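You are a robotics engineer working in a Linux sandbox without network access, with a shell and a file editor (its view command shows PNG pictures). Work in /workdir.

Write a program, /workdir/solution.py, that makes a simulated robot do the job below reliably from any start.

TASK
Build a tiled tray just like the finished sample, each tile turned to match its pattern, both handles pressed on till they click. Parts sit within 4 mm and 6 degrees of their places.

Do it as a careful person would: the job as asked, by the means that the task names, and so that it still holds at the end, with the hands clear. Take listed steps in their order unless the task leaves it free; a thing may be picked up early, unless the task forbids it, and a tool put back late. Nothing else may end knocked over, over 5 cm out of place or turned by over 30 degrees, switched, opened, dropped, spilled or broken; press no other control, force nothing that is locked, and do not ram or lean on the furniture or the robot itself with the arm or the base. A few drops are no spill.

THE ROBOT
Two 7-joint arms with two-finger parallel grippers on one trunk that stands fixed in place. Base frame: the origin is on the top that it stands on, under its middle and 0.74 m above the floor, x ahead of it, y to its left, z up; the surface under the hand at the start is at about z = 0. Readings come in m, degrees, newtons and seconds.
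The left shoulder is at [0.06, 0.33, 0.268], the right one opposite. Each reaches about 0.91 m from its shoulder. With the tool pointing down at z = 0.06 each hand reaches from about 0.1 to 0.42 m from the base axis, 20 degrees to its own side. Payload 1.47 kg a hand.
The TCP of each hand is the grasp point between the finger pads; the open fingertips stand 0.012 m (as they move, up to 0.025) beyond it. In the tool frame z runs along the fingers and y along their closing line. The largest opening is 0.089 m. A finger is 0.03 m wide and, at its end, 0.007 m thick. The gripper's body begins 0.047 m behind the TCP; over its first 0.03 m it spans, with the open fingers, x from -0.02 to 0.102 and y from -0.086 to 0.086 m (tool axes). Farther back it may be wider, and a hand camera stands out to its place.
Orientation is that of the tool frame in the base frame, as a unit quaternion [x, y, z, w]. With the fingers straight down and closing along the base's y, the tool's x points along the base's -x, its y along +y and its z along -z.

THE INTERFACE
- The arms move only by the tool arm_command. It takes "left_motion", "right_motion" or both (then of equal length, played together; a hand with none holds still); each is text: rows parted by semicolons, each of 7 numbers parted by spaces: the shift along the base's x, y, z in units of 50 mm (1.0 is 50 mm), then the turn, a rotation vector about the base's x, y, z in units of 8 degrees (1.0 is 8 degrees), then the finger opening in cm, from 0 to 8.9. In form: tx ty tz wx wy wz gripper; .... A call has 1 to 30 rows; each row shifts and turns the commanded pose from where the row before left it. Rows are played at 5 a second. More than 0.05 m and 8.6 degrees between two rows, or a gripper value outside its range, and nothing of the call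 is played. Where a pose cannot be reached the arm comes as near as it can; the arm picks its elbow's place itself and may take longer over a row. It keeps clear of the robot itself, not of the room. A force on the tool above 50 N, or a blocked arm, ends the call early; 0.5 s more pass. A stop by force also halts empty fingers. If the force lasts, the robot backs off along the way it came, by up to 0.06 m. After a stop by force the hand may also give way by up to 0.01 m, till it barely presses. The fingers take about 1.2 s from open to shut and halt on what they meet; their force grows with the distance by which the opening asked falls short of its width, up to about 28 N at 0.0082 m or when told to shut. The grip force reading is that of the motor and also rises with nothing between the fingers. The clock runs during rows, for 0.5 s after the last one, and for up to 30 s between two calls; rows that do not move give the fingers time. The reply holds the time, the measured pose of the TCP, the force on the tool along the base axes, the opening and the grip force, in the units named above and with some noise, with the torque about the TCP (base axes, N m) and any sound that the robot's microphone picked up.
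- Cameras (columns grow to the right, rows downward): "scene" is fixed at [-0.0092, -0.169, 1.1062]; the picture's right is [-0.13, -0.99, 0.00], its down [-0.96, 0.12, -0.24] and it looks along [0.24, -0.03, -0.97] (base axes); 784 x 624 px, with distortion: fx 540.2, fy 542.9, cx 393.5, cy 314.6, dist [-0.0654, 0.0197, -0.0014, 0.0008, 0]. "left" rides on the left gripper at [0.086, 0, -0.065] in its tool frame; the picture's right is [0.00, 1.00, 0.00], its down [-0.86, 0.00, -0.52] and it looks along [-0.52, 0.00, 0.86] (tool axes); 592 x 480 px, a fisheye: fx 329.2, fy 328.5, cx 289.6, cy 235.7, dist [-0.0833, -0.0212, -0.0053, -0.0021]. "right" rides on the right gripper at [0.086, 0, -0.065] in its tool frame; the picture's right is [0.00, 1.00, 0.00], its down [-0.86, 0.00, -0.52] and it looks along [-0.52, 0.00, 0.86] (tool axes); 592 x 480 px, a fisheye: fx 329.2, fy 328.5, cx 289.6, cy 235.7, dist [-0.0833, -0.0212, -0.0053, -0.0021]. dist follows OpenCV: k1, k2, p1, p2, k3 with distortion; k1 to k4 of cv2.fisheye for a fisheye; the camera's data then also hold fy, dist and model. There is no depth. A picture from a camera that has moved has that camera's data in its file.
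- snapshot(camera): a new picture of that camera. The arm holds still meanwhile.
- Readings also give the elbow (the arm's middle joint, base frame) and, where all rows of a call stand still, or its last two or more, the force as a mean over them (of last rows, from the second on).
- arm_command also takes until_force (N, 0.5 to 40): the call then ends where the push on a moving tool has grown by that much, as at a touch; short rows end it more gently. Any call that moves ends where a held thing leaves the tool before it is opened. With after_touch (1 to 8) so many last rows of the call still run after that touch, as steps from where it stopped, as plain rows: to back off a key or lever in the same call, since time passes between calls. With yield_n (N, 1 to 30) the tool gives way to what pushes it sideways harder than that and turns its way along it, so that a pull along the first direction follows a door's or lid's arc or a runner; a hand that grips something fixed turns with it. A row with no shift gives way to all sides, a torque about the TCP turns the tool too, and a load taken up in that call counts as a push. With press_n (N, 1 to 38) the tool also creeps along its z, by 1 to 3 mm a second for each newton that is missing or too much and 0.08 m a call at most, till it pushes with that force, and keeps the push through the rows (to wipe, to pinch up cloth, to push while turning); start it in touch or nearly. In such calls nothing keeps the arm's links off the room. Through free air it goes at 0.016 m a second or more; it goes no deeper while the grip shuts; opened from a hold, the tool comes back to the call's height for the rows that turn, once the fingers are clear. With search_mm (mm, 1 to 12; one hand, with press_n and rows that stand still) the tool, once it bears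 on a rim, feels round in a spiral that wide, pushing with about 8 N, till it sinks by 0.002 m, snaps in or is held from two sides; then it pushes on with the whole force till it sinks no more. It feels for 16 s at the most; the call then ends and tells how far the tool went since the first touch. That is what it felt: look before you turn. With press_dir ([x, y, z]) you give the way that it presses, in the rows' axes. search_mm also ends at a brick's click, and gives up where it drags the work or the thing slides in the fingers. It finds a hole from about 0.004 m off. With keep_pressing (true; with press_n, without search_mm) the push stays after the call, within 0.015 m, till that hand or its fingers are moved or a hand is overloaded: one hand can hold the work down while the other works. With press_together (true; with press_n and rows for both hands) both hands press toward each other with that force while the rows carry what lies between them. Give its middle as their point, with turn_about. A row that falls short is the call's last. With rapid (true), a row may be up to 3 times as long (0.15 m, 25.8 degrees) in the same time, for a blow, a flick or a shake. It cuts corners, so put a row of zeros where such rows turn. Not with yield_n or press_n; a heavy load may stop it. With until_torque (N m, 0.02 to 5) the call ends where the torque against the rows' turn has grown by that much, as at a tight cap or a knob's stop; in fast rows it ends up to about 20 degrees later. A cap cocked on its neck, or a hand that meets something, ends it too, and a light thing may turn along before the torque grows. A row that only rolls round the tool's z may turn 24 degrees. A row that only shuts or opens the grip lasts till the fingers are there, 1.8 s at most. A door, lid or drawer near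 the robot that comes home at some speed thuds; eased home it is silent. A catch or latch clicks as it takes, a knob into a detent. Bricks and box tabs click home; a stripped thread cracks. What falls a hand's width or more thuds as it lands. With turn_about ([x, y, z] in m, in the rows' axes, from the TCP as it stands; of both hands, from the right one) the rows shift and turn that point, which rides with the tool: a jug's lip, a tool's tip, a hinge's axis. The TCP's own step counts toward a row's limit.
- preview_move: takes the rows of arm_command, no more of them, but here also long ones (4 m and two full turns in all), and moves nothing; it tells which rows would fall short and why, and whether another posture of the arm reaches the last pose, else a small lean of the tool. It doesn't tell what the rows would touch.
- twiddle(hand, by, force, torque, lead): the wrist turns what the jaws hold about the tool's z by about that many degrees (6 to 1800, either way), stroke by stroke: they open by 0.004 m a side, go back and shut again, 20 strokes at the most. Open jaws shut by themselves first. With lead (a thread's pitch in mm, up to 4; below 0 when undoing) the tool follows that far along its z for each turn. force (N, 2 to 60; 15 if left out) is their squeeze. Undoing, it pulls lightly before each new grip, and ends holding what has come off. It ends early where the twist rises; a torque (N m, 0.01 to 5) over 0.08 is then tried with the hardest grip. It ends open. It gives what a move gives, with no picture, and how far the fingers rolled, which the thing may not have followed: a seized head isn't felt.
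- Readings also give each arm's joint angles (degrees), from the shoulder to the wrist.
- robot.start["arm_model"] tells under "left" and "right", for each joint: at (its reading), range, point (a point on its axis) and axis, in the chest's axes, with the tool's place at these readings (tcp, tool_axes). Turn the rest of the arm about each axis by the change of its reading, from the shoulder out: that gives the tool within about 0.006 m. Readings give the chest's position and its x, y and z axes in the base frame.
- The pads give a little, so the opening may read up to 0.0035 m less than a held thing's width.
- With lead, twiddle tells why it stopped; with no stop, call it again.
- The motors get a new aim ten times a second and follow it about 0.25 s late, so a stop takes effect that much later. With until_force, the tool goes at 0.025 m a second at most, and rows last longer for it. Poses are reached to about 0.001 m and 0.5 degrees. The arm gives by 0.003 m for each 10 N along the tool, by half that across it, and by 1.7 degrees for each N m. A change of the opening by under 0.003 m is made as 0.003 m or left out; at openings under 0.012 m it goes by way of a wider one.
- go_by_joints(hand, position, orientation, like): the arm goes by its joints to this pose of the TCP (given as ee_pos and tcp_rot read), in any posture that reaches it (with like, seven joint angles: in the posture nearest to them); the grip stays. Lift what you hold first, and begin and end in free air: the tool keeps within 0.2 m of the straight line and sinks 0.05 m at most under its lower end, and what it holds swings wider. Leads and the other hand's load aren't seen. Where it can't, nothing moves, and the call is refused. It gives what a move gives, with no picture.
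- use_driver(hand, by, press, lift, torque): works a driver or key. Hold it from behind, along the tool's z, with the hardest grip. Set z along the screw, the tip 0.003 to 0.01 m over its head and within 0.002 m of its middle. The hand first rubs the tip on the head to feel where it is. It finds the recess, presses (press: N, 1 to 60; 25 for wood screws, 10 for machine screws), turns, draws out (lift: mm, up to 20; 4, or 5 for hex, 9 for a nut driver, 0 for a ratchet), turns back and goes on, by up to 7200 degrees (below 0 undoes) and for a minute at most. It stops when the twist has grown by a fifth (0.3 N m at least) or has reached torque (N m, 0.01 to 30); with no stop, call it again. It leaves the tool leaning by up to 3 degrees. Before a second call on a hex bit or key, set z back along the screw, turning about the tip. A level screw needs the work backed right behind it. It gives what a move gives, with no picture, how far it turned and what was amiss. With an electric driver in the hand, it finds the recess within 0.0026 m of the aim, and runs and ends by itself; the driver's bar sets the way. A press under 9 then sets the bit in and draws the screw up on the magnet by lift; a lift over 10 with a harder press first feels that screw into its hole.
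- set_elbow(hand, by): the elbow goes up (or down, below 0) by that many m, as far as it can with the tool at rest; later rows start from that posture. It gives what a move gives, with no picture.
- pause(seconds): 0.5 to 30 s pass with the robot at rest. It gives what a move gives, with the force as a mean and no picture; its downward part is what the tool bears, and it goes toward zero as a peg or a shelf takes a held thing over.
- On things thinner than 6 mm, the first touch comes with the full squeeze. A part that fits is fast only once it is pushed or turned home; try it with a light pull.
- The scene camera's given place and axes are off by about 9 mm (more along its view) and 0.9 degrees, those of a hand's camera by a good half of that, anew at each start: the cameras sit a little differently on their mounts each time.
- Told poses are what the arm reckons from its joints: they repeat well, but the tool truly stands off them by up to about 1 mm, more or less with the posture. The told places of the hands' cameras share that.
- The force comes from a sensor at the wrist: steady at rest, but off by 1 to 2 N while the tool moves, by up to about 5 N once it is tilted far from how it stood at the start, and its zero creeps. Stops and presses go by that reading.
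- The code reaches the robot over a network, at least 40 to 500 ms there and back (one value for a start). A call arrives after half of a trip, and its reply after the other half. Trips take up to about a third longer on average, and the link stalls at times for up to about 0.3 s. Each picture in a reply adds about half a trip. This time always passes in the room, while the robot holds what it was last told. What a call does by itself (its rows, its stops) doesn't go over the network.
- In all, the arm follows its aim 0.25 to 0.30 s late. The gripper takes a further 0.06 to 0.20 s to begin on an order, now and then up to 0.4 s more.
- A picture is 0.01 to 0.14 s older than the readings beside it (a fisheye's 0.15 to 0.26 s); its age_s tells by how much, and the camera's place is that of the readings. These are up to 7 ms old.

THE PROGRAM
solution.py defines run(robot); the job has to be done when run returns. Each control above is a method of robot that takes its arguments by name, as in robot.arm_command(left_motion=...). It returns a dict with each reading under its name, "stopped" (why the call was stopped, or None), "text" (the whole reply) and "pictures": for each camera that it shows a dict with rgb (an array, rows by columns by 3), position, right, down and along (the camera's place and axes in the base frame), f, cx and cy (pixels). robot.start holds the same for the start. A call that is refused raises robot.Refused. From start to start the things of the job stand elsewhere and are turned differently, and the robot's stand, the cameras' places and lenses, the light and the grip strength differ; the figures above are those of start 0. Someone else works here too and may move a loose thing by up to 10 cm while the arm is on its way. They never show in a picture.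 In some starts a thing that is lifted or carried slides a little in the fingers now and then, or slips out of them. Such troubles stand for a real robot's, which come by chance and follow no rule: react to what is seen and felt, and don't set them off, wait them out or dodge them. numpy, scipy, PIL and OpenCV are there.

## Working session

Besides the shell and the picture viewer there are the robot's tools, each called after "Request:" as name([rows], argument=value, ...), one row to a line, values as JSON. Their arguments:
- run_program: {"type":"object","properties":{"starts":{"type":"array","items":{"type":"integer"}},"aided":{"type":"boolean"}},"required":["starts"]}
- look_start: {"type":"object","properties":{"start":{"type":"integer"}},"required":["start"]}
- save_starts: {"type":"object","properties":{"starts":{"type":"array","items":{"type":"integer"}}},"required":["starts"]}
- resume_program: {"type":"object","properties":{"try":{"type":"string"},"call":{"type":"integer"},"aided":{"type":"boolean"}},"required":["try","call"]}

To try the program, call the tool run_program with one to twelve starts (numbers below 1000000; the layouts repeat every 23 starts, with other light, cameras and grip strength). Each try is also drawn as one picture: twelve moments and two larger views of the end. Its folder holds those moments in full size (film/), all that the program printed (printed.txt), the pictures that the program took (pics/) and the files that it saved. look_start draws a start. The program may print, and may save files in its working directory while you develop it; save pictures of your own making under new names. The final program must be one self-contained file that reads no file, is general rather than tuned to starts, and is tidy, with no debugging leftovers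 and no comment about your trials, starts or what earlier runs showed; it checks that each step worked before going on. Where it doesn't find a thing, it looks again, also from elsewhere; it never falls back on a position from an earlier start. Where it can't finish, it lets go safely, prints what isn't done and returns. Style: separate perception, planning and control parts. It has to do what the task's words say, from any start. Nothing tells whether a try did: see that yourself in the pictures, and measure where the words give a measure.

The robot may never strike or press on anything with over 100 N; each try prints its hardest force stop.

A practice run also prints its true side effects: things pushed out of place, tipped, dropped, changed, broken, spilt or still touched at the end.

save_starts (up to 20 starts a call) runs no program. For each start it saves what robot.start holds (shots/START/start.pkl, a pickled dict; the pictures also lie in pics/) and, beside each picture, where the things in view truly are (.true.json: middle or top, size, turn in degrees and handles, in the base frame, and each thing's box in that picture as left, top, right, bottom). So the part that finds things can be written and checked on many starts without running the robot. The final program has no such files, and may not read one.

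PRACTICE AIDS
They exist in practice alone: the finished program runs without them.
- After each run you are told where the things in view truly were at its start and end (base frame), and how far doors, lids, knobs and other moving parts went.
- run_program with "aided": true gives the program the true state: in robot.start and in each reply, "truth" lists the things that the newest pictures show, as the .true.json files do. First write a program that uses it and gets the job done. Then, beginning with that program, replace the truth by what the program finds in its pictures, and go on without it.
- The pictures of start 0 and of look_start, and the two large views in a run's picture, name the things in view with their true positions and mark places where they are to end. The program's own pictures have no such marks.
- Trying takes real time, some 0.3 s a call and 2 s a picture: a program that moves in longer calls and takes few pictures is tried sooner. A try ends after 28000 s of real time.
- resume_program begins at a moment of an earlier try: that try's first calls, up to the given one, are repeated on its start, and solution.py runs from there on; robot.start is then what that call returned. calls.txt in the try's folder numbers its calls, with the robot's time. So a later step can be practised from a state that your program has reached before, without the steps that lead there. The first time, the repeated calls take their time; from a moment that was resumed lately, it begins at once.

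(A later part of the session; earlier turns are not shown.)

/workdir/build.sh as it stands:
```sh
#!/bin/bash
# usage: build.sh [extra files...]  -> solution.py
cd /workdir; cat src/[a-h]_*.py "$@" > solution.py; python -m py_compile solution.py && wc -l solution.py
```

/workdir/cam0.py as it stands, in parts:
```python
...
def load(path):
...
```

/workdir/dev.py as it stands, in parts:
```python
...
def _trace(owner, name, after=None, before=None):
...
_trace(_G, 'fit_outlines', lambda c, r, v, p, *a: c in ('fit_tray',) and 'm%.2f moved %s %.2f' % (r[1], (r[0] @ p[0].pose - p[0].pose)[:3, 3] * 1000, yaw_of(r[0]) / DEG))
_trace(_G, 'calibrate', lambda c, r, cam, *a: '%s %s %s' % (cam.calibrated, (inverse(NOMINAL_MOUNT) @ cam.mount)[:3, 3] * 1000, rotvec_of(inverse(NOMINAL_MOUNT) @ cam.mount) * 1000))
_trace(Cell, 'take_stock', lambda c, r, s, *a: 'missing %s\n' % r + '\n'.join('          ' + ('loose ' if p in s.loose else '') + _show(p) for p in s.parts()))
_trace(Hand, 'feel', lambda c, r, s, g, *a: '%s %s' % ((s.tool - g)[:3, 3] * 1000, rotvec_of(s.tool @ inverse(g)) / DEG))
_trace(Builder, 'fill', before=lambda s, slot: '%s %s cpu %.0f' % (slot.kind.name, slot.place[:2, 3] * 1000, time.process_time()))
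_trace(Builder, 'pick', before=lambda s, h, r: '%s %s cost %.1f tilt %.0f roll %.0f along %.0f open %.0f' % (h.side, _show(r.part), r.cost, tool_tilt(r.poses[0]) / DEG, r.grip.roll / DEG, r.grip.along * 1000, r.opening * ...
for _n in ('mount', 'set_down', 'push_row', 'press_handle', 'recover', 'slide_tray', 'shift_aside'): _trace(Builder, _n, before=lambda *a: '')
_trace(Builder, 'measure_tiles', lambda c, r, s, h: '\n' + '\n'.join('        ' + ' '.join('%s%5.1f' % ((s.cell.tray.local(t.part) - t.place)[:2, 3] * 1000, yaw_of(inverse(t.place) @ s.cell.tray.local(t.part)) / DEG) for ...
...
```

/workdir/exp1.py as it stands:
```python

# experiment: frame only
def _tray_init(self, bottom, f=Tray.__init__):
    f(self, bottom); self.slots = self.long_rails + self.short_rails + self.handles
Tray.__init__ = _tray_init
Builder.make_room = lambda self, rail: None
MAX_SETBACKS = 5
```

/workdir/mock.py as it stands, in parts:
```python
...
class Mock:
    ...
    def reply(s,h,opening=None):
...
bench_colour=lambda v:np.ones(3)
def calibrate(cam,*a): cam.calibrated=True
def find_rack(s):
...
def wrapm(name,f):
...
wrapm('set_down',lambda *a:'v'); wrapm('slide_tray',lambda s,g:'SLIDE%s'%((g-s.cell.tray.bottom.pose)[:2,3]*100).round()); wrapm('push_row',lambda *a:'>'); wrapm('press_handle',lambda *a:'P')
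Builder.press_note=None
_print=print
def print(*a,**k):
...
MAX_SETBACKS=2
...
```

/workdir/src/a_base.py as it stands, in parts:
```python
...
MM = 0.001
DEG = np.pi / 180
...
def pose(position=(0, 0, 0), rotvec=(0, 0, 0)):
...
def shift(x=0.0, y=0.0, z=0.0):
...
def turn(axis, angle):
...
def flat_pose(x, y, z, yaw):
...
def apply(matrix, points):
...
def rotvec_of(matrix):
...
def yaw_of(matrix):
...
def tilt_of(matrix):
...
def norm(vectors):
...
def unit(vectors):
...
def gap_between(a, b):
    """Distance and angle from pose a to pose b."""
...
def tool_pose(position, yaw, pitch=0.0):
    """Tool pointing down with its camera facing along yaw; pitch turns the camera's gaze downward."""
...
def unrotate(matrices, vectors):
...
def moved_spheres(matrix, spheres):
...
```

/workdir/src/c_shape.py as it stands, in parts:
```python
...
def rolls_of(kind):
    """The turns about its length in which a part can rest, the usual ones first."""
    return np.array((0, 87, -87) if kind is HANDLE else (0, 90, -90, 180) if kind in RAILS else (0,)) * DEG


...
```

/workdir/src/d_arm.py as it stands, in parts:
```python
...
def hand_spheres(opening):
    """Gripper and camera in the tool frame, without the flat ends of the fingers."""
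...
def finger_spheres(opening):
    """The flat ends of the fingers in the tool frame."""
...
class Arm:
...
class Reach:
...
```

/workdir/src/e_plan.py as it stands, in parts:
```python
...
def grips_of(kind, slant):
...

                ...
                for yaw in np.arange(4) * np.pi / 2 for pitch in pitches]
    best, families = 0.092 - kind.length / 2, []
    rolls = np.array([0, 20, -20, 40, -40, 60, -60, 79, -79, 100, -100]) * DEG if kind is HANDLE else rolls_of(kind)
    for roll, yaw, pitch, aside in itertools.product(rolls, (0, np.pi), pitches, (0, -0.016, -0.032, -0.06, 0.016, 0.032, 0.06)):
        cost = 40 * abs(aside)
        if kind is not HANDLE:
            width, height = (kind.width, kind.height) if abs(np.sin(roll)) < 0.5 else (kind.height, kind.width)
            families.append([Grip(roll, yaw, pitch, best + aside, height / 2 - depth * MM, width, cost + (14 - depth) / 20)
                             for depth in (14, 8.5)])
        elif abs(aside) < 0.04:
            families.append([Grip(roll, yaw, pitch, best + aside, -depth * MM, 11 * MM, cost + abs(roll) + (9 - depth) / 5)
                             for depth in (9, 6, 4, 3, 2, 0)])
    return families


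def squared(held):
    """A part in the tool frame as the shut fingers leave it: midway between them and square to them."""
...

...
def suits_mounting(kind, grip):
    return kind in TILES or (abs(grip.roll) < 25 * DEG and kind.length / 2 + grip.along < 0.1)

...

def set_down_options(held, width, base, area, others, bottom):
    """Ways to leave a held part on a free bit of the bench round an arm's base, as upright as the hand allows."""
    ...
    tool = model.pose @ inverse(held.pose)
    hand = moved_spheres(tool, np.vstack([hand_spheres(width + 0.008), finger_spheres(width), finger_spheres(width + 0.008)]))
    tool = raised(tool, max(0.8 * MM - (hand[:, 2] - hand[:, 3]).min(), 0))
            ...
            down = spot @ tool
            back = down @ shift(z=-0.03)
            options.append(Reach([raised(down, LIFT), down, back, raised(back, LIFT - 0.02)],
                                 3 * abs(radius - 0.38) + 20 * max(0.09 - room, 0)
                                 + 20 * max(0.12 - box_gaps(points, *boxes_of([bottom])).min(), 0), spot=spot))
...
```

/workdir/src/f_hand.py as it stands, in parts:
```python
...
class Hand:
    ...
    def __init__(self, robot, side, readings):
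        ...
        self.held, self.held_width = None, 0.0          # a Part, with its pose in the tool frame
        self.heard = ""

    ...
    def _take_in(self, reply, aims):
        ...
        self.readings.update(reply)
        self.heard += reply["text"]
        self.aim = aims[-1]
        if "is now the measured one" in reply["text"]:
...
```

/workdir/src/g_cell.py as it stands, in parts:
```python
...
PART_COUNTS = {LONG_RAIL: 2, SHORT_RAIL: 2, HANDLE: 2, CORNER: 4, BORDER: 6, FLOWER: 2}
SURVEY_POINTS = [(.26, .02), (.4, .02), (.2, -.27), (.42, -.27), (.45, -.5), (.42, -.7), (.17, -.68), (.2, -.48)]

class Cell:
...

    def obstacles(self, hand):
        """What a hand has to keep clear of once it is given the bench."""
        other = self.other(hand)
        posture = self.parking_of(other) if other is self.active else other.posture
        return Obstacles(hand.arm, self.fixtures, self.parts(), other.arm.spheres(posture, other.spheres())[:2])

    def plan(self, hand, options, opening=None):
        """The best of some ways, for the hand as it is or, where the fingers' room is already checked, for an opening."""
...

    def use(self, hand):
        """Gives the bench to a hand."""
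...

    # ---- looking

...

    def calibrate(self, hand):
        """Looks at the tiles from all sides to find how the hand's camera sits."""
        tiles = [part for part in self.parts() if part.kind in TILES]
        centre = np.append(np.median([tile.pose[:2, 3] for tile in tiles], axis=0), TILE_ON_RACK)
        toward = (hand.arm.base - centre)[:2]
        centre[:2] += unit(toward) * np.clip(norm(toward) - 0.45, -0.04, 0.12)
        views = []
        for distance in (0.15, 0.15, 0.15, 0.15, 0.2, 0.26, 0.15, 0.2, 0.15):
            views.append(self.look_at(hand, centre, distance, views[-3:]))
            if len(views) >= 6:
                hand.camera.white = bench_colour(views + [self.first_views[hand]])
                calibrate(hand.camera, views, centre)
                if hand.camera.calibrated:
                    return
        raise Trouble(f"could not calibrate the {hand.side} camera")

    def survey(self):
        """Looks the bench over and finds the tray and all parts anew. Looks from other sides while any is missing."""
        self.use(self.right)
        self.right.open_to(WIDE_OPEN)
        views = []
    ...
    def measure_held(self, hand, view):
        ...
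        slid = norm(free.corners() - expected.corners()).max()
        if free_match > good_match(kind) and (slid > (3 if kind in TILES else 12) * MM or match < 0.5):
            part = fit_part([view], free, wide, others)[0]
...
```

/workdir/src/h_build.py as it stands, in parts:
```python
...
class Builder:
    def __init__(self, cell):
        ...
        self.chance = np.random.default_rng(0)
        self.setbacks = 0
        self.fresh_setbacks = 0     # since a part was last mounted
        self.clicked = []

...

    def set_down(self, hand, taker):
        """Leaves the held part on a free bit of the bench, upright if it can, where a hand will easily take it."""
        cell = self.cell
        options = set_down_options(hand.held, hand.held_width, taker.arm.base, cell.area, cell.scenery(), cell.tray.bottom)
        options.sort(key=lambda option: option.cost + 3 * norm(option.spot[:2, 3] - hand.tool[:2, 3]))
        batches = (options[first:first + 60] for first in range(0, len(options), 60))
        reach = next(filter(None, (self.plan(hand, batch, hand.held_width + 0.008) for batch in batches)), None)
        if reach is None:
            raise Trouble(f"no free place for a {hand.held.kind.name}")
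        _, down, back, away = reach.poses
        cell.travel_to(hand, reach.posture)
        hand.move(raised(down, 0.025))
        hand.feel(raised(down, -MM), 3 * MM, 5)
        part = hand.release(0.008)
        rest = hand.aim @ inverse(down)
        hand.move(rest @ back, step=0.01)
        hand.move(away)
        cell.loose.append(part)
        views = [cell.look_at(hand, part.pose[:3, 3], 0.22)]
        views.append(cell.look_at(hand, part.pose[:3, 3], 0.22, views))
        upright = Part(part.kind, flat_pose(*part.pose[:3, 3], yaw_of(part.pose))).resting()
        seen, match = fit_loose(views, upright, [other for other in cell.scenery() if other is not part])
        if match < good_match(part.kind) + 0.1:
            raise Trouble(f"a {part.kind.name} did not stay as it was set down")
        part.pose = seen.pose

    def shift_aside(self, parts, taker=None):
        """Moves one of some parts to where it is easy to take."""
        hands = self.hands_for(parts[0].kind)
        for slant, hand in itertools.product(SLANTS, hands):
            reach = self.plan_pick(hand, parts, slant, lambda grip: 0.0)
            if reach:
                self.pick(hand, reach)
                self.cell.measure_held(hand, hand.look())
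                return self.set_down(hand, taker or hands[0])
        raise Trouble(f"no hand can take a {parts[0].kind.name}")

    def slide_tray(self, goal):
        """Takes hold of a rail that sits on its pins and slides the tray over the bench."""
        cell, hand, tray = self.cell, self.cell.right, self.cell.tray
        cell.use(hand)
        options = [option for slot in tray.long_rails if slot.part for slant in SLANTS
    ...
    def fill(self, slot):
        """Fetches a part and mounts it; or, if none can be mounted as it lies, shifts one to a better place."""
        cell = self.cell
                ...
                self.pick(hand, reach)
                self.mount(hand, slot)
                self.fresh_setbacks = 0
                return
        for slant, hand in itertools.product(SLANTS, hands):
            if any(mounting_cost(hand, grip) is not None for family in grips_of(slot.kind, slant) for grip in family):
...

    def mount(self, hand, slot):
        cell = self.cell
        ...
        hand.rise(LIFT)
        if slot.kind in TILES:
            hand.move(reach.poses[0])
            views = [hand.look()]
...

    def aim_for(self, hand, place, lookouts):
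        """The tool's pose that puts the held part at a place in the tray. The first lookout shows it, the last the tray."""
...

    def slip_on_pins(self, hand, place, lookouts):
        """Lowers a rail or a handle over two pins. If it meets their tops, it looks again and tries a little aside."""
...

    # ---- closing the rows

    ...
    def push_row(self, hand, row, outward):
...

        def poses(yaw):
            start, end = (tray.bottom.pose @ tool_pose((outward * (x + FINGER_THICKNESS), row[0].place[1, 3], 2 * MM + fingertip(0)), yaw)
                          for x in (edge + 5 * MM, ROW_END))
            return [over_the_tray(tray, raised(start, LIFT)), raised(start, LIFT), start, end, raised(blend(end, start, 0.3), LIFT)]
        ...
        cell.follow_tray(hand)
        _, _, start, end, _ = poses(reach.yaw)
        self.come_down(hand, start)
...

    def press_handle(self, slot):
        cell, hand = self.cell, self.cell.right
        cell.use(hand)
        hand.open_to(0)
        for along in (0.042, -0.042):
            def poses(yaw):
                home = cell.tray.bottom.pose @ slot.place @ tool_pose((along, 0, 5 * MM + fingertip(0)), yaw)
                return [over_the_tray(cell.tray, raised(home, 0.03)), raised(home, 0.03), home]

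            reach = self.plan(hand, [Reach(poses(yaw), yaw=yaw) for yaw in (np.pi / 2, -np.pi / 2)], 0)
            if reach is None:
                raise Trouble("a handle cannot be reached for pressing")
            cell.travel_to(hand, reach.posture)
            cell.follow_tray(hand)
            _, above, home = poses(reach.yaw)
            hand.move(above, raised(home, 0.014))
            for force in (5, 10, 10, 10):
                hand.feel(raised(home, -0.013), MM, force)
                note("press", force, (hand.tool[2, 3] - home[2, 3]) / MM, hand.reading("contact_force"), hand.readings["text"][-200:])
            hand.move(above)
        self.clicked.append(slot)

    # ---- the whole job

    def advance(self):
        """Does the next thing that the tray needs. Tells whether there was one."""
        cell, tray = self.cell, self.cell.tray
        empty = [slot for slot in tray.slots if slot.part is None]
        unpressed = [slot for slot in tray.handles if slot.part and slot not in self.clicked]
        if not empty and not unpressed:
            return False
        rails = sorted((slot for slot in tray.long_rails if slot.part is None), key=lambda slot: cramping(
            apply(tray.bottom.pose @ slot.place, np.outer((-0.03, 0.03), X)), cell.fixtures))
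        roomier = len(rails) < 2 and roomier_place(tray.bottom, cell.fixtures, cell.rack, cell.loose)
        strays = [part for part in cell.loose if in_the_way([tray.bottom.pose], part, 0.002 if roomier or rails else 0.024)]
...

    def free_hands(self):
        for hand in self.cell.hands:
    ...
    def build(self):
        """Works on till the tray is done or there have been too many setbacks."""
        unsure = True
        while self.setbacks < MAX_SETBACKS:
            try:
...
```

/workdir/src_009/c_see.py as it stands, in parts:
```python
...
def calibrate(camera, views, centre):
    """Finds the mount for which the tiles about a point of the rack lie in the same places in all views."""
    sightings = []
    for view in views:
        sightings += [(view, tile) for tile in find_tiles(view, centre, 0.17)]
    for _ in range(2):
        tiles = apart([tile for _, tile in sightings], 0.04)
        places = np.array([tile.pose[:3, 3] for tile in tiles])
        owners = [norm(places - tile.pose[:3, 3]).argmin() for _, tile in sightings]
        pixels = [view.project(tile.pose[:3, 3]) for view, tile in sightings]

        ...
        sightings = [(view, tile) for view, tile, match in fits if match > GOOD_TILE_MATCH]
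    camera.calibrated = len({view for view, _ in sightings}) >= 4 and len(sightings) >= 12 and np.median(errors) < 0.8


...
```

```bash
cd /workdir && cp -r src src_014 && python - <<'EOF'
import re
def sub(path, old, new, count=1):
    s=open(path).read(); assert s.count(old)>=1, (path, old); assert count!=1 or s.count(old)==1, (path, old, s.count(old)); open(path,'w').write(s.replace(old,new))
def between(path, start, end, new):
    s=open(path).read(); i=s.index(start); j=s.index(end,i) if end else len(s); open(path,'w').write(s[:i]+new+s[j:])

# ---- calibration
sub('src/c_see.py','find_tiles(view, centre, 0.17)]','find_tiles(view, centre, 0.2)]')
sub('src/c_see.py','''    camera.calibrated = len({view for view, _ in sightings}) >= 4 and len(sightings) >= 12 and np.median(errors) < 0.8
''','''    turn_doubt = 0.5 * np.sqrt(np.diag(np.linalg.pinv(found.jac.T @ found.jac))[3:6].max())
    return len(sightings) >= 12 and np.median(errors) < 0.8 and turn_doubt < 0.1 * DEG
''')
sub('src/c_see.py','''    """Finds the mount for which the tiles about a point of the rack lie in the same places in all views."""
''','''    """Finds the mount for which the tiles about a point lie in the same places in all views. Tells whether it is sure."""
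''')
sub('src/c_see.py','''    for _ in range(2):
        tiles = apart([tile for _, tile in sightings], 0.04)
''','''    for _ in range(2):
        if len(sightings) < 12:
            return False
        tiles = apart([tile for _, tile in sightings], 0.04)
''')
between('src/g_cell.py','    def calibrate(self, hand):','    def survey(self):','''    def calibrate(self, hand):
        """Looks at the tiles from all sides and from near and far, to find how the hand's camera sits."""
        tiles = [part for part in self.parts() if part.kind in TILES]
        centre = np.append(np.median([tile.pose[:2, 3] for tile in tiles], axis=0), TILE_ON_RACK)
        toward = (hand.arm.base - centre)[:2]
        centre[:2] += unit(toward) * np.clip(norm(toward) - 0.5, 0, 0.08)
        views = []
        for x, y, distance in CALIBRATION_LOOKS:
            try:
                views.append(self.look_at(hand, centre + (x, y, 0), distance, views[-3:]))
            except Trouble:
                continue
            if len(views) >= 7:
                hand.camera.white = bench_colour(views + [self.first_views[hand]])
                hand.camera.calibrated = calibrate(hand.camera, views, centre)
                if hand.camera.calibrated:
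                    return
        raise Trouble(f"could not calibrate the {hand.side} camera")

''')
sub('src/g_cell.py','''SURVEY_POINTS =''','''CALIBRATION_LOOKS = [(.08, 0, .15), (.1, -.1, .3), (0, -.07, .15), (-.08, 0, .15), (-.1, .1, .3), (0, .06, .18), (0, 0, .15),
                     (-.1, -.1, .26), (.1, .1, .26), (-.06, -.06, .16), (.06, .06, .16), (0, -.12, .22), (0, 0, .2)]
SURVEY_POINTS =''')

# ---- lies and grips
sub('src/c_shape.py','(0, 87, -87)','(0, 95, -95)')
between('src/e_plan.py','    best, families = 0.092','def squared(held):','''    best, families = 0.092 - kind.length / 2, []
    rolls = np.array([0, 48, -48, 95, -95, 135, -135]) * DEG if kind is HANDLE else rolls_of(kind)
    for roll, yaw, pitch, aside in itertools.product(rolls, (0, np.pi), pitches, (0, -0.016, -0.032, -0.06, 0.016, 0.032, 0.06)):
        cost = 40 * abs(aside)
        if kind is not HANDLE:
            width, height = (kind.width, kind.height) if abs(np.sin(roll)) < 0.5 else (kind.height, kind.width)
            families.append([Grip(roll, yaw, pitch, best + aside, height / 2 - depth * MM, width, cost + (14 - depth) / 20)
                             for depth in (14, 8.5)])
        elif abs(aside) < 0.04:
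            families.append([Grip(roll, yaw, pitch, best + aside, -depth * MM, 11 * MM, cost + (9 - depth) / 3)
                             for depth in (9, 6, 4.3, 3)])
    return families


''')
sub('src/e_plan.py','(abs(grip.roll) < 25 * DEG and kind.length','(grip.roll == 0 and kind.length')
between('src/e_plan.py','def set_down_options(','    hand = moved_spheres(tool, np.vstack([hand_spheres(width + 0.008)','''class Pins:
    """Tool poses for a held rail or handle over its two pins, given the pose in which it is to sit on them.

    Places of its holes count from the tops of their pins, x pointing from the far pin to the one under the camera.
    """

    def __init__(self, seat, held):
        self.span, mouth, self.length = {LONG_RAIL: (0.219, -0.01, PIN_TOP), SHORT_RAIL: (0.169, 0.0, PIN_TOP - 0.01),
                                         HANDLE: (0.169, -0.04, PIN_TOP - 0.02)}[held.kind]
        hole = turn(Z, np.pi * (held.pose[0, 0] < 0)) @ shift(self.span / 2, 0, mouth)
        self.top, self.in_hole = seat @ hole @ shift(z=self.length), inverse(held.pose @ hole)

    def tool(self, near, far):
        return self.top @ pose(near, np.cross(X, near - far) / self.span) @ self.in_hole

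    def heights(self, tool):
        """Of the near and the far hole."""
        return apply(inverse(self.top) @ tool @ inverse(self.in_hole), [(0, 0, 0), (-self.span, 0, 0)])[:, 2]


def spiral(count):
    """Level offsets that spread evenly outward from zero, each about 1.8 from its neighbours."""
    steps = np.arange(count)
    return np.sqrt(steps)[:, None] * np.c_[np.cos(2.4 * steps), np.sin(2.4 * steps), 0 * steps]


PASSING_SLACK = 0.02


def hands_apart(a, b, width):
    """Whether two hands can be on one part at once, with these poses in its frame."""
    hand = np.vstack([hand_spheres(width + PASSING_SLACK), finger_spheres(width + PASSING_SLACK)])
    return sphere_gaps(apply(a, hand[:, :3]), hand[:, 3], apply(b, hand[:, :3]), hand[:, 3]) > 0.008


def passing_options(held, grips, leftward, rack):
    """Ways to hold a part out in the air so that the other hand can take it with one of some grips; the best first."""
    giving, options = inverse(held.pose), []
    for grip, end in itertools.product(grips, (1, -1)):
        across = unit((giving - grip.pose)[:3, 2] * (0, 1, 1)) * (1 if leftward else -1)
        level = np.eye(4)
        level[:3, :3] = end * X, across, np.cross(end * X, across)
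        flatness = (level @ (giving + grip.pose))[2, 2] / 2
        if flatness > 0.1 or not hands_apart(giving, grip.pose, grip.width):
            continue
        for y, z in itertools.product((-0.1, -0.05, 0, 0.05), (0.1, 0.13, 0.17, 0.22)):
            meeting = shift(0.36, y, z) @ level
            given, taken = meeting @ giving, meeting @ grip.pose
            cost = grip.cost + flatness + 10 * z + 3 * abs(y) + 10 * max(y - rack.pose[1, 3], 0)
            options.append(Reach([given, given @ shift(z=-0.08)], cost, grip=grip, taking=[taken @ shift(z=-0.08), taken]))
    return sorted(options, key=lambda option: option.cost)


def set_down_options(held, width, base, area, others, bottom):
    """Ways to leave a held part on a free bit of the bench round an arm's base, with the hand nearly upright."""
    tool = min((Part(held.kind, turn(X, roll)).resting().pose @ inverse(held.pose) for roll in rolls_of(held.kind)), key=tool_tilt)
''')
sub('src/e_plan.py','''            back = down @ shift(z=-0.03)
            options.append(Reach([raised(down, LIFT), down, back, raised(back, LIFT - 0.02)],
''','''            options.append(Reach([raised(down, LIFT), down],
''')

# ---- hand
sub('src/f_hand.py','self.heard = ""','self.sounds = []')
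sub('src/f_hand.py','''        self.heard += reply["text"]
''','''        self.sounds += [str(reply["heard"])] if reply.get("heard") else []
''')

# ---- cell
between('src/g_cell.py','    def obstacles(self, hand):','    def plan(self, hand','''    def obstacles(self, hand):
        """What a hand has to keep clear of once it is given the bench."""
        other = self.other(hand)
        posture = self.parking_of(other) if other is self.active else other.posture
        return Obstacles(hand.arm, self.fixtures, self.parts(), other.arm.spheres(posture, other.spheres())[:2])

''')
between('src/g_cell.py','    def use(self, hand):','    # ---- looking','''    def make_way_for(self, hand):
        if hand is not self.active:
            self.travel_to(self.other(hand), self.parking_of(self.other(hand)))
            self.active = hand

    def use(self, hand):
        """Gives the bench to a hand and makes its camera ready."""
        self.make_way_for(hand)
        if not hand.camera.calibrated:
            self.calibrate(hand)

''')
sub('src/g_cell.py','slid > (3 if kind in TILES else 12) * MM','slid > (3 if kind in TILES else 4.5) * MM')

# ---- builder
between('src/h_build.py','    def set_down(self, hand, taker):','    def slide_tray(self, goal):','''    def set_down(self, hand, taker):
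        """Leaves the held part on a free bit of the bench, where a hand will easily take it."""
        cell = self.cell
        cell.make_way_for(hand)
        options = set_down_options(hand.held, hand.held_width, taker.arm.base, cell.area, cell.scenery(), cell.tray.bottom)
        options.sort(key=lambda option: option.cost + 3 * norm(option.spot[:2, 3] - hand.tool[:2, 3]))
        batches = (options[first:first + 60] for first in range(0, len(options), 60))
        reach = next(filter(None, (self.plan(hand, batch, hand.held_width + 0.008) for batch in batches)), None)
        if reach is None:
            raise Trouble(f"no free place for a {hand.held.kind.name}")
        cell.travel_to(hand, reach.posture)
        hand.move(raised(reach.poses[1], 0.025))
        hand.feel(raised(reach.poses[1], -MM), 3 * MM, 5)
        cell.loose.append(hand.release(0.008))
        hand.move(hand.aim @ shift(z=-0.02), reach.poses[0])

    def pick_anyhow(self, parts):
        """Takes one of some parts with any hand and grip. Gives the hand."""
        for slant, hand in itertools.product(SLANTS, self.hands_for(parts[0].kind)):
            reach = self.plan_pick(hand, parts, slant, lambda grip: 0.0)
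            if reach:
                self.pick(hand, reach)
                self.cell.measure_held(hand, hand.look())
                return hand
        raise Trouble(f"no hand can take a {parts[0].kind.name}")

    def shift_aside(self, parts, taker=None):
        """Moves one of some parts to where it is easy to take."""
        self.set_down(self.pick_anyhow(parts), taker or self.hands_for(parts[0].kind)[0])

    def pass_on(self, giver, grips):
        """Hands the held part over in the air to the other hand, which takes it with one of some grips."""
        cell, taker, kind = self.cell, self.cell.other(giver), giver.held.kind
        for option in passing_options(giver.held, grips, giver is cell.right, cell.rack):
            giving = cell.plan(giver, [option])
            taking = giving and best_reach(
                Obstacles(taker.arm, cell.fixtures, cell.parts(), giver.arm.spheres(giving.posture, np.zeros((0, 4)))[:2]),
                [Reach(option.taking)], hand_spheres(option.grip.width + PASSING_SLACK), taker.posture)
            if taking:
                break
        else:
            raise Trouble(f"a {kind.name} cannot be passed from hand to hand")
        cell.active = None
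        cell.travel_to(giver, giving.posture)
        taker.open_to(option.grip.width + PASSING_SLACK)
        cell.travel_to(taker, taking.posture)
        try:
            part = Part(kind, giver.tool @ giver.held.pose)
            if taker.feel(part.pose @ option.grip.pose, 5 * MM, 6) > 4 * MM:
                raise Trouble("the fingers met something on their way to the other hand")
            taker.grasp(part, option.grip.width)
        finally:
            leaver = giver if taker.held else taker
            leaver.held = None
            leaver.open_to(leaver.width + PASSING_SLACK)
            leaver.move(leaver.aim @ shift(z=-0.08), step=0.01)
        cell.make_way_for(taker)

    def turn_upright(self, hand, grips):
        """Gets one of some grips on a held bar that lay on its side or its back, by way of the other hand."""
        held = hand.held
        between = [family[0] for family in grips_of(held.kind, 0) if abs(family[0].along) < 0.07
                   and abs(family[0].roll) > 60 * DEG
                   and any(hands_apart(family[0].pose, grip.pose, grip.width) for grip in grips)]
        self.pass_on(hand, between)
        self.pass_on(self.cell.other(hand), grips)

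''')
between('src/h_build.py','''        for slant, hand in itertools.product(SLANTS, hands):
            if any(mounting_cost''','    def mount(self, hand, slot):','''        for slant, hand in itertools.product(SLANTS, hands):
            grips = [family[0] for family in grips_of(slot.kind, slant) if mounting_cost(hand, family[0]) is not None]
            if not grips:
                continue
            holder = self.pick_anyhow(parts)
            if slot.kind in TILES or holder.held.pose[2, 2] < -0.85:
                return self.set_down(holder, hand)
            self.turn_upright(holder, grips) if holder is hand else self.pass_on(holder, grips)
            return self.mount(hand, slot)
        raise Trouble(f"the place of a {slot.kind.name} cannot be reached")

''')
sub('src/h_build.py','''                self.mount(hand, slot)
                self.fresh_setbacks = 0
                return
''','''                return self.mount(hand, slot)
''')
sub('src/h_build.py','''        """Fetches a part and mounts it; or, if none can be mounted as it lies, shifts one to a better place."""''',
'''        """Fetches a part and mounts it. One that cannot be mounted as it lies is turned upright or shifted to a better place."""''')
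between('src/h_build.py','''        if slot.kind in TILES:
            hand.move(reach.poses[0])''','    def aim_for(','''        hand.move(reach.poses[-3])
        views = [hand.look()]
        cell.follow_tray(hand, views[0])
        slot.part = cell.part_in(slot, views) or cell.part_in(slot, [cell.look_at(hand, slot.part.pose[:3, 3], 0.2, views)])
        if slot.part is None:
            raise Trouble(f"the {slot.kind.name} does not sit in its place")
        self.fresh_setbacks = 0

''')
between('src/h_build.py','    def slip_on_pins(','    # ---- closing the rows','''    def find_pin(self, hand, pins, end, tries):
        """Dips one end of the held part at one place after another, till it sinks over its pin. Gives that try."""
        way_back = []
        for over, dipped in tries:
            hand.move(*way_back, pins.tool(*over), step=4 * MM)
            hand.feel(pins.tool(*dipped), 0.7 * MM, 2)
            height = pins.heights(hand.tool)[end]
            if height < -3.8 * MM:
                return dipped
            if height > 2.8 * MM:
                break
            way_back = [pins.tool(*over)]
        raise Trouble(f"the {hand.held.kind.name} does not find its pin")

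    def slip_on_pins(self, hand, place, lookouts):
        """Lowers a rail or a handle over two pins: first the end under the camera, then the other, then both."""
        pins = Pins(self.aim_for(hand, place, lookouts) @ hand.held.pose, hand.held)
        over, dipped, slope = 4 * MM * Z, -6 * MM * Z, 11 * MM * Z
        hand.move(raised(pins.tool(over, over), LIFT - pins.length - 0.012), pins.tool(3 * over, 3 * over + slope))
        if hand.feel(pins.tool(over, over + slope), 2 * MM, 3) > 2 * MM:
            raise Trouble(f"the {hand.held.kind.name} met something above its pins")
        near, _ = self.find_pin(hand, pins, 0, [[(aside + height, aside + height + slope) for height in (over, dipped)]
                                                for aside in spiral(30) * 0.55 * MM])
        near, far = self.find_pin(hand, pins, 1, [[(near + aside * X, (near + aside) * (1, 1, 0) + height) for height in (over, dipped)]
                                                  for aside in spiral(24) * (0.25 * MM, 0.85 * MM, 0)])
        outward = 0.4 * MM * unrotate(pins.top[:3, :3], self.cell.tray.bottom.pose[:3, :3] @ unit(place[:3, 3] * (1, 1, 0)))
        for aside in np.vstack([np.zeros(3), outward + spiral(9) * 0.4 * MM]):
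            seat = pins.tool(*((end + aside) * (1, 1, 0) - pins.length * Z for end in (near, far)))
            if aside.any():
                hand.move(raised(seat, min(left + 2 * MM, pins.length - 4 * MM)), step=2 * MM)
            left = hand.feel(seat, 1.5 * MM, 2.5)
            if left < 4 * MM:
                return
        raise Trouble(f"the {hand.held.kind.name} does not go down on its pins")

''')
between('src/h_build.py','    def press_handle(self, slot):','    # ---- the whole job','''    def press_handle(self, slot):
        """Presses on the middle of a handle with the shut fingers, harder each time, till it clicks."""
        cell, hand = self.cell, self.cell.right

        def poses(yaw, pitch):
            home = cell.tray.bottom.pose @ slot.place @ tool_pose((0, 0, 5 * MM), yaw, pitch) @ shift(z=-fingertip(0))
            return [over_the_tray(cell.tray, raised(home, 0.03)), raised(home, 0.03), home]

        cell.use(hand)
        hand.open_to(0)
        reach = self.plan(hand, [Reach(poses(yaw, 0), yaw=yaw) for yaw in (np.pi / 2, -np.pi / 2)], 0)
        if reach is None:
            raise Trouble("a handle cannot be reached for pressing")
        cell.travel_to(hand, reach.posture)
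        cell.follow_tray(hand)
        _, above, home = poses(reach.yaw, 0)
        hand.move(above, raised(home, 0.01))
        hand.sounds.clear()
        for force, step in ((30, 1.5 * MM), (40, 1.5 * MM), (40, 2.5 * MM)):
            hand.feel(raised(home, -0.025), step, force)
            hand.move(raised(home, 0.01), step=5 * MM)
            clicked = any(word in sound for sound in hand.sounds for word in ("snap", "click"))
            if clicked:
                break
        if clicked or hand.feel(raised(home, -4 * MM), 0.7 * MM, 2) < 4.7 * MM:
            self.clicked.append(slot)
        hand.move(above)
        if slot not in self.clicked:
            raise Trouble("a handle does not click on")

''')
sub('src/h_build.py','''        def poses(yaw, pitch):
            home = cell.tray.bottom.pose @ slot.place @ tool_pose((0, 0, 5 * MM), yaw, pitch) @ shift(z=-fingertip(0))
''','''        def poses(yaw):
            home = cell.tray.bottom.pose @ slot.place @ tool_pose((0, 0, 5 * MM + fingertip(0)), yaw)
''')
sub('src/h_build.py','poses(yaw, 0)','poses(yaw)'); sub('src/h_build.py','poses(reach.yaw, 0)','poses(reach.yaw)')
sub('mock.py','def calibrate(cam,*a): cam.calibrated=True','def calibrate(cam,views,c): M.out.append("cal%d"%len(views)); return True')
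sub('mock.py',"Builder.press_note=None","wrapm('pass_on',lambda *a:'<>')")
sub('dev.py',"'%s %s %s' % (cam.calibrated,","'%s %s %s' % (r,")
sub('dev.py',"'slide_tray', 'shift_aside')","'slide_tray', 'shift_aside', 'pass_on')")
sub('dev.py',"_trace(Builder, 'fill',","_trace(Pins, 'heights', lambda c, r, *a: '%s' % (r * 1000))\n_trace(Builder, 'fill',")
EOF
./build.sh dev.py && python - <<'EOF'
exec(open('/workdir/ld.py').read())
W=pickle.load(open('worlds.pkl','rb'))
for n,w in W.items():
    print(n,[ '%.0f'%(tilt_of(p)/DEG) for k,p in w if k=='handle'],end='; ')
EOF
```

```text
2229 solution.py
14 ['87', '87']; 20 ['0', '0']; 22 ['0', '87']; 9 ['87', '0']; 0 ['0', '87']; 6 ['0', '87']; 7 ['87', '87']; 8 ['87', '87']; 10 ['0', '87']; 13 ['87', '87']; 16 ['87', '87']; 19 ['87', '87']; 21 ['0', '87']; 
```

```bash
cd /workdir && python - <<'EOF'
exec(open('/workdir/ld.py').read())
W=pickle.load(open('worlds.pkl','rb'))
for n,w in W.items():
    for i,(k,p) in enumerate(w):
        if k=='handle' and 80<tilt_of(p)/DEG<90:
            lv=flat_pose(*p[:3,3],yaw_of(p)); r=rotvec_of(inverse(lv)@p)[0]
            w[i]=(k,Part(HANDLE,lv@turn(X,np.sign(r)*95*DEG)).resting().pose)
pickle.dump(W,open('worlds.pkl','wb'))
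EOF
(timeout 560 python mock.py 14 0 > o1.txt 2>&1 &) ; timeout 560 python mock.py 9 7 > o2.txt 2>&1; sleep 5; cat o1.txt o2.txt
```

```text
14 ry 0.05 cal7 l SLIDE[ 3. -3.] l/17 c b b c c b b c b f f b > > > s > > > s h <> !!a handle cannot be passed from hand to hand!! v h <> !!a handle cannot be passed from hand to hand!! | calls 316 high 0.11 20s
 0 ry -0.05 cal7 l l/14 c b b c c b b c b f f b > > > s > > > s h P h <> !!a handle cannot be passed from hand to hand!! v h <> !!a handle cannot be passed from hand to hand!! | calls 342 high 0.14 22s
 9 ry 0.25 cal7 l l F cal7 v C B B C C B B C B/14 F F B/24 > > > s > > > s h P h <> !!a handle cannot be passed from hand to hand!! v h <> !!a handle cannot be passed from hand to hand!! | calls 363 high 0.14 23s
 7 ry 0.35 cal7 l SLIDE[4. 0.] l C cal7 B B C C B B/14 C B/14 F F B/14 > > > s > > > s h <> !!a handle cannot be passed from hand to hand!! v h <> !!a handle cannot be passed from hand to hand!! | calls 323 high 0.11 23s
```

```bash
cd /workdir && cat > t50.py <<'EOF'
exec(open('/workdir/ld.py').read())
r=type('R',(),{})(); r.start=pickle.load(open('shots/0/start.pkl','rb')); c=Cell(r)
ry=float(sys.argv[1]); c.fixtures,c.rack=[Part(FIXTURES,shift(y=ry))],Part(RACK,shift(y=ry))
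print(c.right.arm.low/DEG,c.right.arm.high/DEG)
for kind,roll in ((HANDLE,95),(HANDLE,-95),(LONG_RAIL,90),(SHORT_RAIL,-90),(SHORT_RAIL,180)):
    fam=[f[0] for f in grips_of(kind,0)]
    g=[f for f in fam if abs(f.roll-roll*DEG)<.01][0]; held=Part(kind,inverse(g.pose))
    finals=[f for f in fam if suits_mounting(kind,f)]
    btw=[f for f in fam if abs(f.along)<.07 and abs(f.roll)>60*DEG and any(hands_apart(f.pose,x.pose,x.width) for x in finals)]
    ops=passing_options(held,btw,True,c.rack)
    print(kind.name,roll,len(btw),len(ops),sorted({(round(o.grip.roll/DEG),round(o.grip.along*1000)) for o in ops}))
    n=[0,0,0,0]
    for o in ops[:60]:
        n[0]+=len(c.right.arm.postures(o.poses[0]))>0; n[1]+=len(c.left.arm.postures(o.taking[0]))>0
        n[2]+=best_reach(Obstacles(c.right.arm,c.fixtures,[],(MAST[:,:3],MAST[:,3])),[o],hand_spheres(.02)) is not None
        n[3]+=best_reach(Obstacles(c.left.arm,c.fixtures,[],(MAST[:,:3],MAST[:,3])),[Reach(o.taking)],hand_spheres(.03)) is not None
    print(n)
EOF
python t50.py 0.05
```

```text
[-168. -109. -168.   45. -168.   10. -168.] [168. 111. 168. 177. 168. 171. 168.]
handle 95 32 0 []
[0, 0, 0, 0]
handle -95 32 0 []
[0, 0, 0, 0]
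long rail 90 36 192 [(-90, -58), (-90, -42), (-90, -26), (-90, 34), (180, -58), (180, -42), (180, -26), (180, 34)]
[60, 60, 60, 46]
short rail -90 42 192 [(90, -60), (90, 60), (180, -60), (180, 60)]
[60, 60, 60, 44]
short rail 180 42 128 [(-90, -60), (-90, 60), (90, -60), (90, 60)]
[60, 60, 60, 60]
```

```bash
cd /workdir && python - <<'EOF'
exec(open('/workdir/edit.py').read()) if False else None
open('edit.py','w').write('''def sub(path, old, new, count=1):
    s=open(path).read(); assert s.count(old)>=1, (path, old); assert count!=1 or s.count(old)==1, (path, old, s.count(old)); open(path,'w').write(s.replace(old,new))
def between(path, start, end, new):
    s=open(path).read(); i=s.index(start); j=s.index(end,i) if end else len(s); open(path,'w').write(s[:i]+new+s[j:])
A,B,C,S,D,E,F,G,H=['/workdir/src/%s.py'%n for n in 'a_base b_parts c_see c_shape d_arm e_plan f_hand g_cell h_build'.split()]
''')
exec(open('edit.py').read())
between(E,'    rolls = np.array([0, 48,','def squared(held):','''    rolls = np.array([0, 48, -48, 95, -95, 135, -135]) * DEG if kind is HANDLE else rolls_of(kind)
    farthest = 0.042 if kind is HANDLE else 0.06
    for roll, yaw, pitch, aside in itertools.product(rolls, (0, np.pi), pitches, (0, -0.016, -0.032, -farthest, 0.016, 0.032, farthest)):
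        cost = 40 * abs(aside)
        if kind is HANDLE:
            families.append([Grip(roll, yaw, pitch, best + aside, -depth * MM, 11 * MM, cost + (9 - depth) / 3)
                             for depth in (9, 6, 4.3, 3)])
        else:
            width, height = (kind.width, kind.height) if abs(np.sin(roll)) < 0.5 else (kind.height, kind.width)
            families.append([Grip(roll, yaw, pitch, best + aside, height / 2 - depth * MM, width, cost + (14 - depth) / 20)
                             for depth in (14, 8.5)])
    return families


''')
EOF
python t50.py 0.05 | head -5; (timeout 560 python mock.py 14 0 8 13 > o1.txt 2>&1 &) ; timeout 560 python mock.py 9 7 16 19 > o2.txt 2>&1; sleep 15; cat o1.txt o2.txt
```

```text
[-168. -109. -168.   45. -168.   10. -168.] [168. 111. 168. 177. 168. 171. 168.]
handle 95 56 192 [(-135, -43), (-135, 41), (-95, -43), (-95, 41)]
[60, 60, 60, 48]
handle -95 56 192 [(95, -43), (95, 41), (135, -43), (135, 41)]
[60, 60, 60, 48]
14 ry 0.05 cal7 l SLIDE[ 3. -3.] l/17 c b b c c b b c b f f b > > > s > > > s h <> <> P h <> <> P | calls 377 high 0.16 24s
 0 ry -0.05 cal7 l l/14 c b b c c b b c b f f b > > > s > > > s h P h <> <> P | calls 360 high 0.20 21s
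 8 ry 0.25 cal7 l l/14 C cal7 B B C C B B C B/14 F F B/14 > > > s > > > s h <> <> P h <> <> P | calls 381 high 0.15 23s
13 ry 0.05 cal7 l SLIDE[6. 3.] l b v c b b c c b b c b f f b > > > s > > > s h <> <> P h <> <> P | calls 392 high 0.17 22s
 9 ry 0.25 cal7 l l F cal7 v C B B C C B B C B/14 F F B/24 > > > s > > > s h P h <> <> P | calls 381 high 0.16 24s
 7 ry 0.35 cal7 l SLIDE[4. 0.] l C cal7 B B C C B B/14 C B/14 F F B/14 > > > s > > > s h <> <> P h <> <> P | calls 384 high 0.15 22s
16 ry 0.25 cal7 l SLIDE[-1.  0.] l C cal7 B B C C B B C B/14 F F B/14 > > > s > > > s h <> <> P h <> <> P | calls 388 high 0.15 22s
19 ry 0.25 cal7 l SLIDE[2. 4.] l C cal7 B B C C B B C RANGE [nan nan nan nan nan nan nan] B/14 F F B/14 > > > s > > > s h <> <> P h <> <> P | calls 390 high 0.16 23s
```

```bash
cd /workdir && python - <<'EOF'
exec(open('edit.py').read())
sub(H,'''        if not empty and not unpressed:
            return False
''','''        if not empty and not unpressed:
            cell.use(cell.right)
            self.measure_tiles(cell.right)
            return False
''')
between(H,'    def free_hands(self):',None,'''    def free_hand(self, hand):
        """Lifts a hand off whatever it is at, and sets down what it holds."""
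        if hand.tool[2, 3] < 0.085 or (hand.tool[2, 3] < 0.13 and tool_tilt(hand.tool) < 30 * DEG):
            if not hand.held:
                hand.open_to(min(hand.width + 0.004, WIDE_OPEN))
            hand.rise(max(0.09 - hand.tool[2, 3], 0.015))
        if hand.held:
            self.set_down(hand, hand)

    def recover(self):
        """Frees the hands and finds out how things stand."""
        for hand in self.cell.hands:
            self.free_hand(hand)
        if self.cell.tray is None:
            self.cell.find_rack()
        self.cell.survey()

    def build(self):
        """Works on till the tray is done or there have been too many setbacks."""
        unsure = True
        for _ in range(MAX_SETBACKS):
            try:
                self.recover()
                while self.advance():
                    pass
                return
            except Exception as trouble:
                print("Trying again:", trouble)
                self.fresh_setbacks += 1

    def withdraw(self):
        """Leaves both hands empty and up out of the way."""
        for hand in self.cell.hands:
            try:
                self.free_hand(hand)
                self.cell.travel_to(hand, self.cell.parking_of(hand))
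            except Trouble as trouble:
                print("While withdrawing:", trouble)

    def shortcomings(self):
        tray = self.cell.tray
        if tray is None:
            return ["the tray's bottom was not found, so nothing is built"]
        found = [f"a {slot.kind.name} is not mounted" for slot in tray.slots if not slot.part]
        found += ["a handle has not clicked on" for slot in tray.handles if slot.part and slot not in self.clicked]
        for slot in tray.tiles:
            distance, angle = gap_between(tray.local(slot.part), slot.place) if slot.part else (0, 0)
            if distance > 4 * MM or angle > 6 * DEG:
                found.append(f"a {slot.kind.name} is {distance / MM:.0f} mm and {angle / DEG:.0f} degrees off its place")
        return found


def run(robot):
    builder = Builder(Cell(robot))
    builder.build()
    builder.withdraw()
    print("\\n".join(f"Not done: {text}" for text in builder.shortcomings()) or "The tray is finished.")
''')
sub(H,'''        unsure = True
''','')
sub(H,'''        self.setbacks = 0
        self.fresh_setbacks = 0     # since a part was last mounted
''','''        self.fresh_setbacks = 0     # since a part was last mounted
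''')
open('exp1.py','a').write('Builder.measure_tiles = lambda self, hand: None\n')
EOF
python mock.py 22 && ./build.sh dev.py exp1.py
```

```text
22 ry -0.06 cal7 l SLIDE[ 6. -8.] l c b b c c b b c b f f b > > > s > > > s h P h <> <> P | calls 370 high 0.20 17s
2259 solution.py
```

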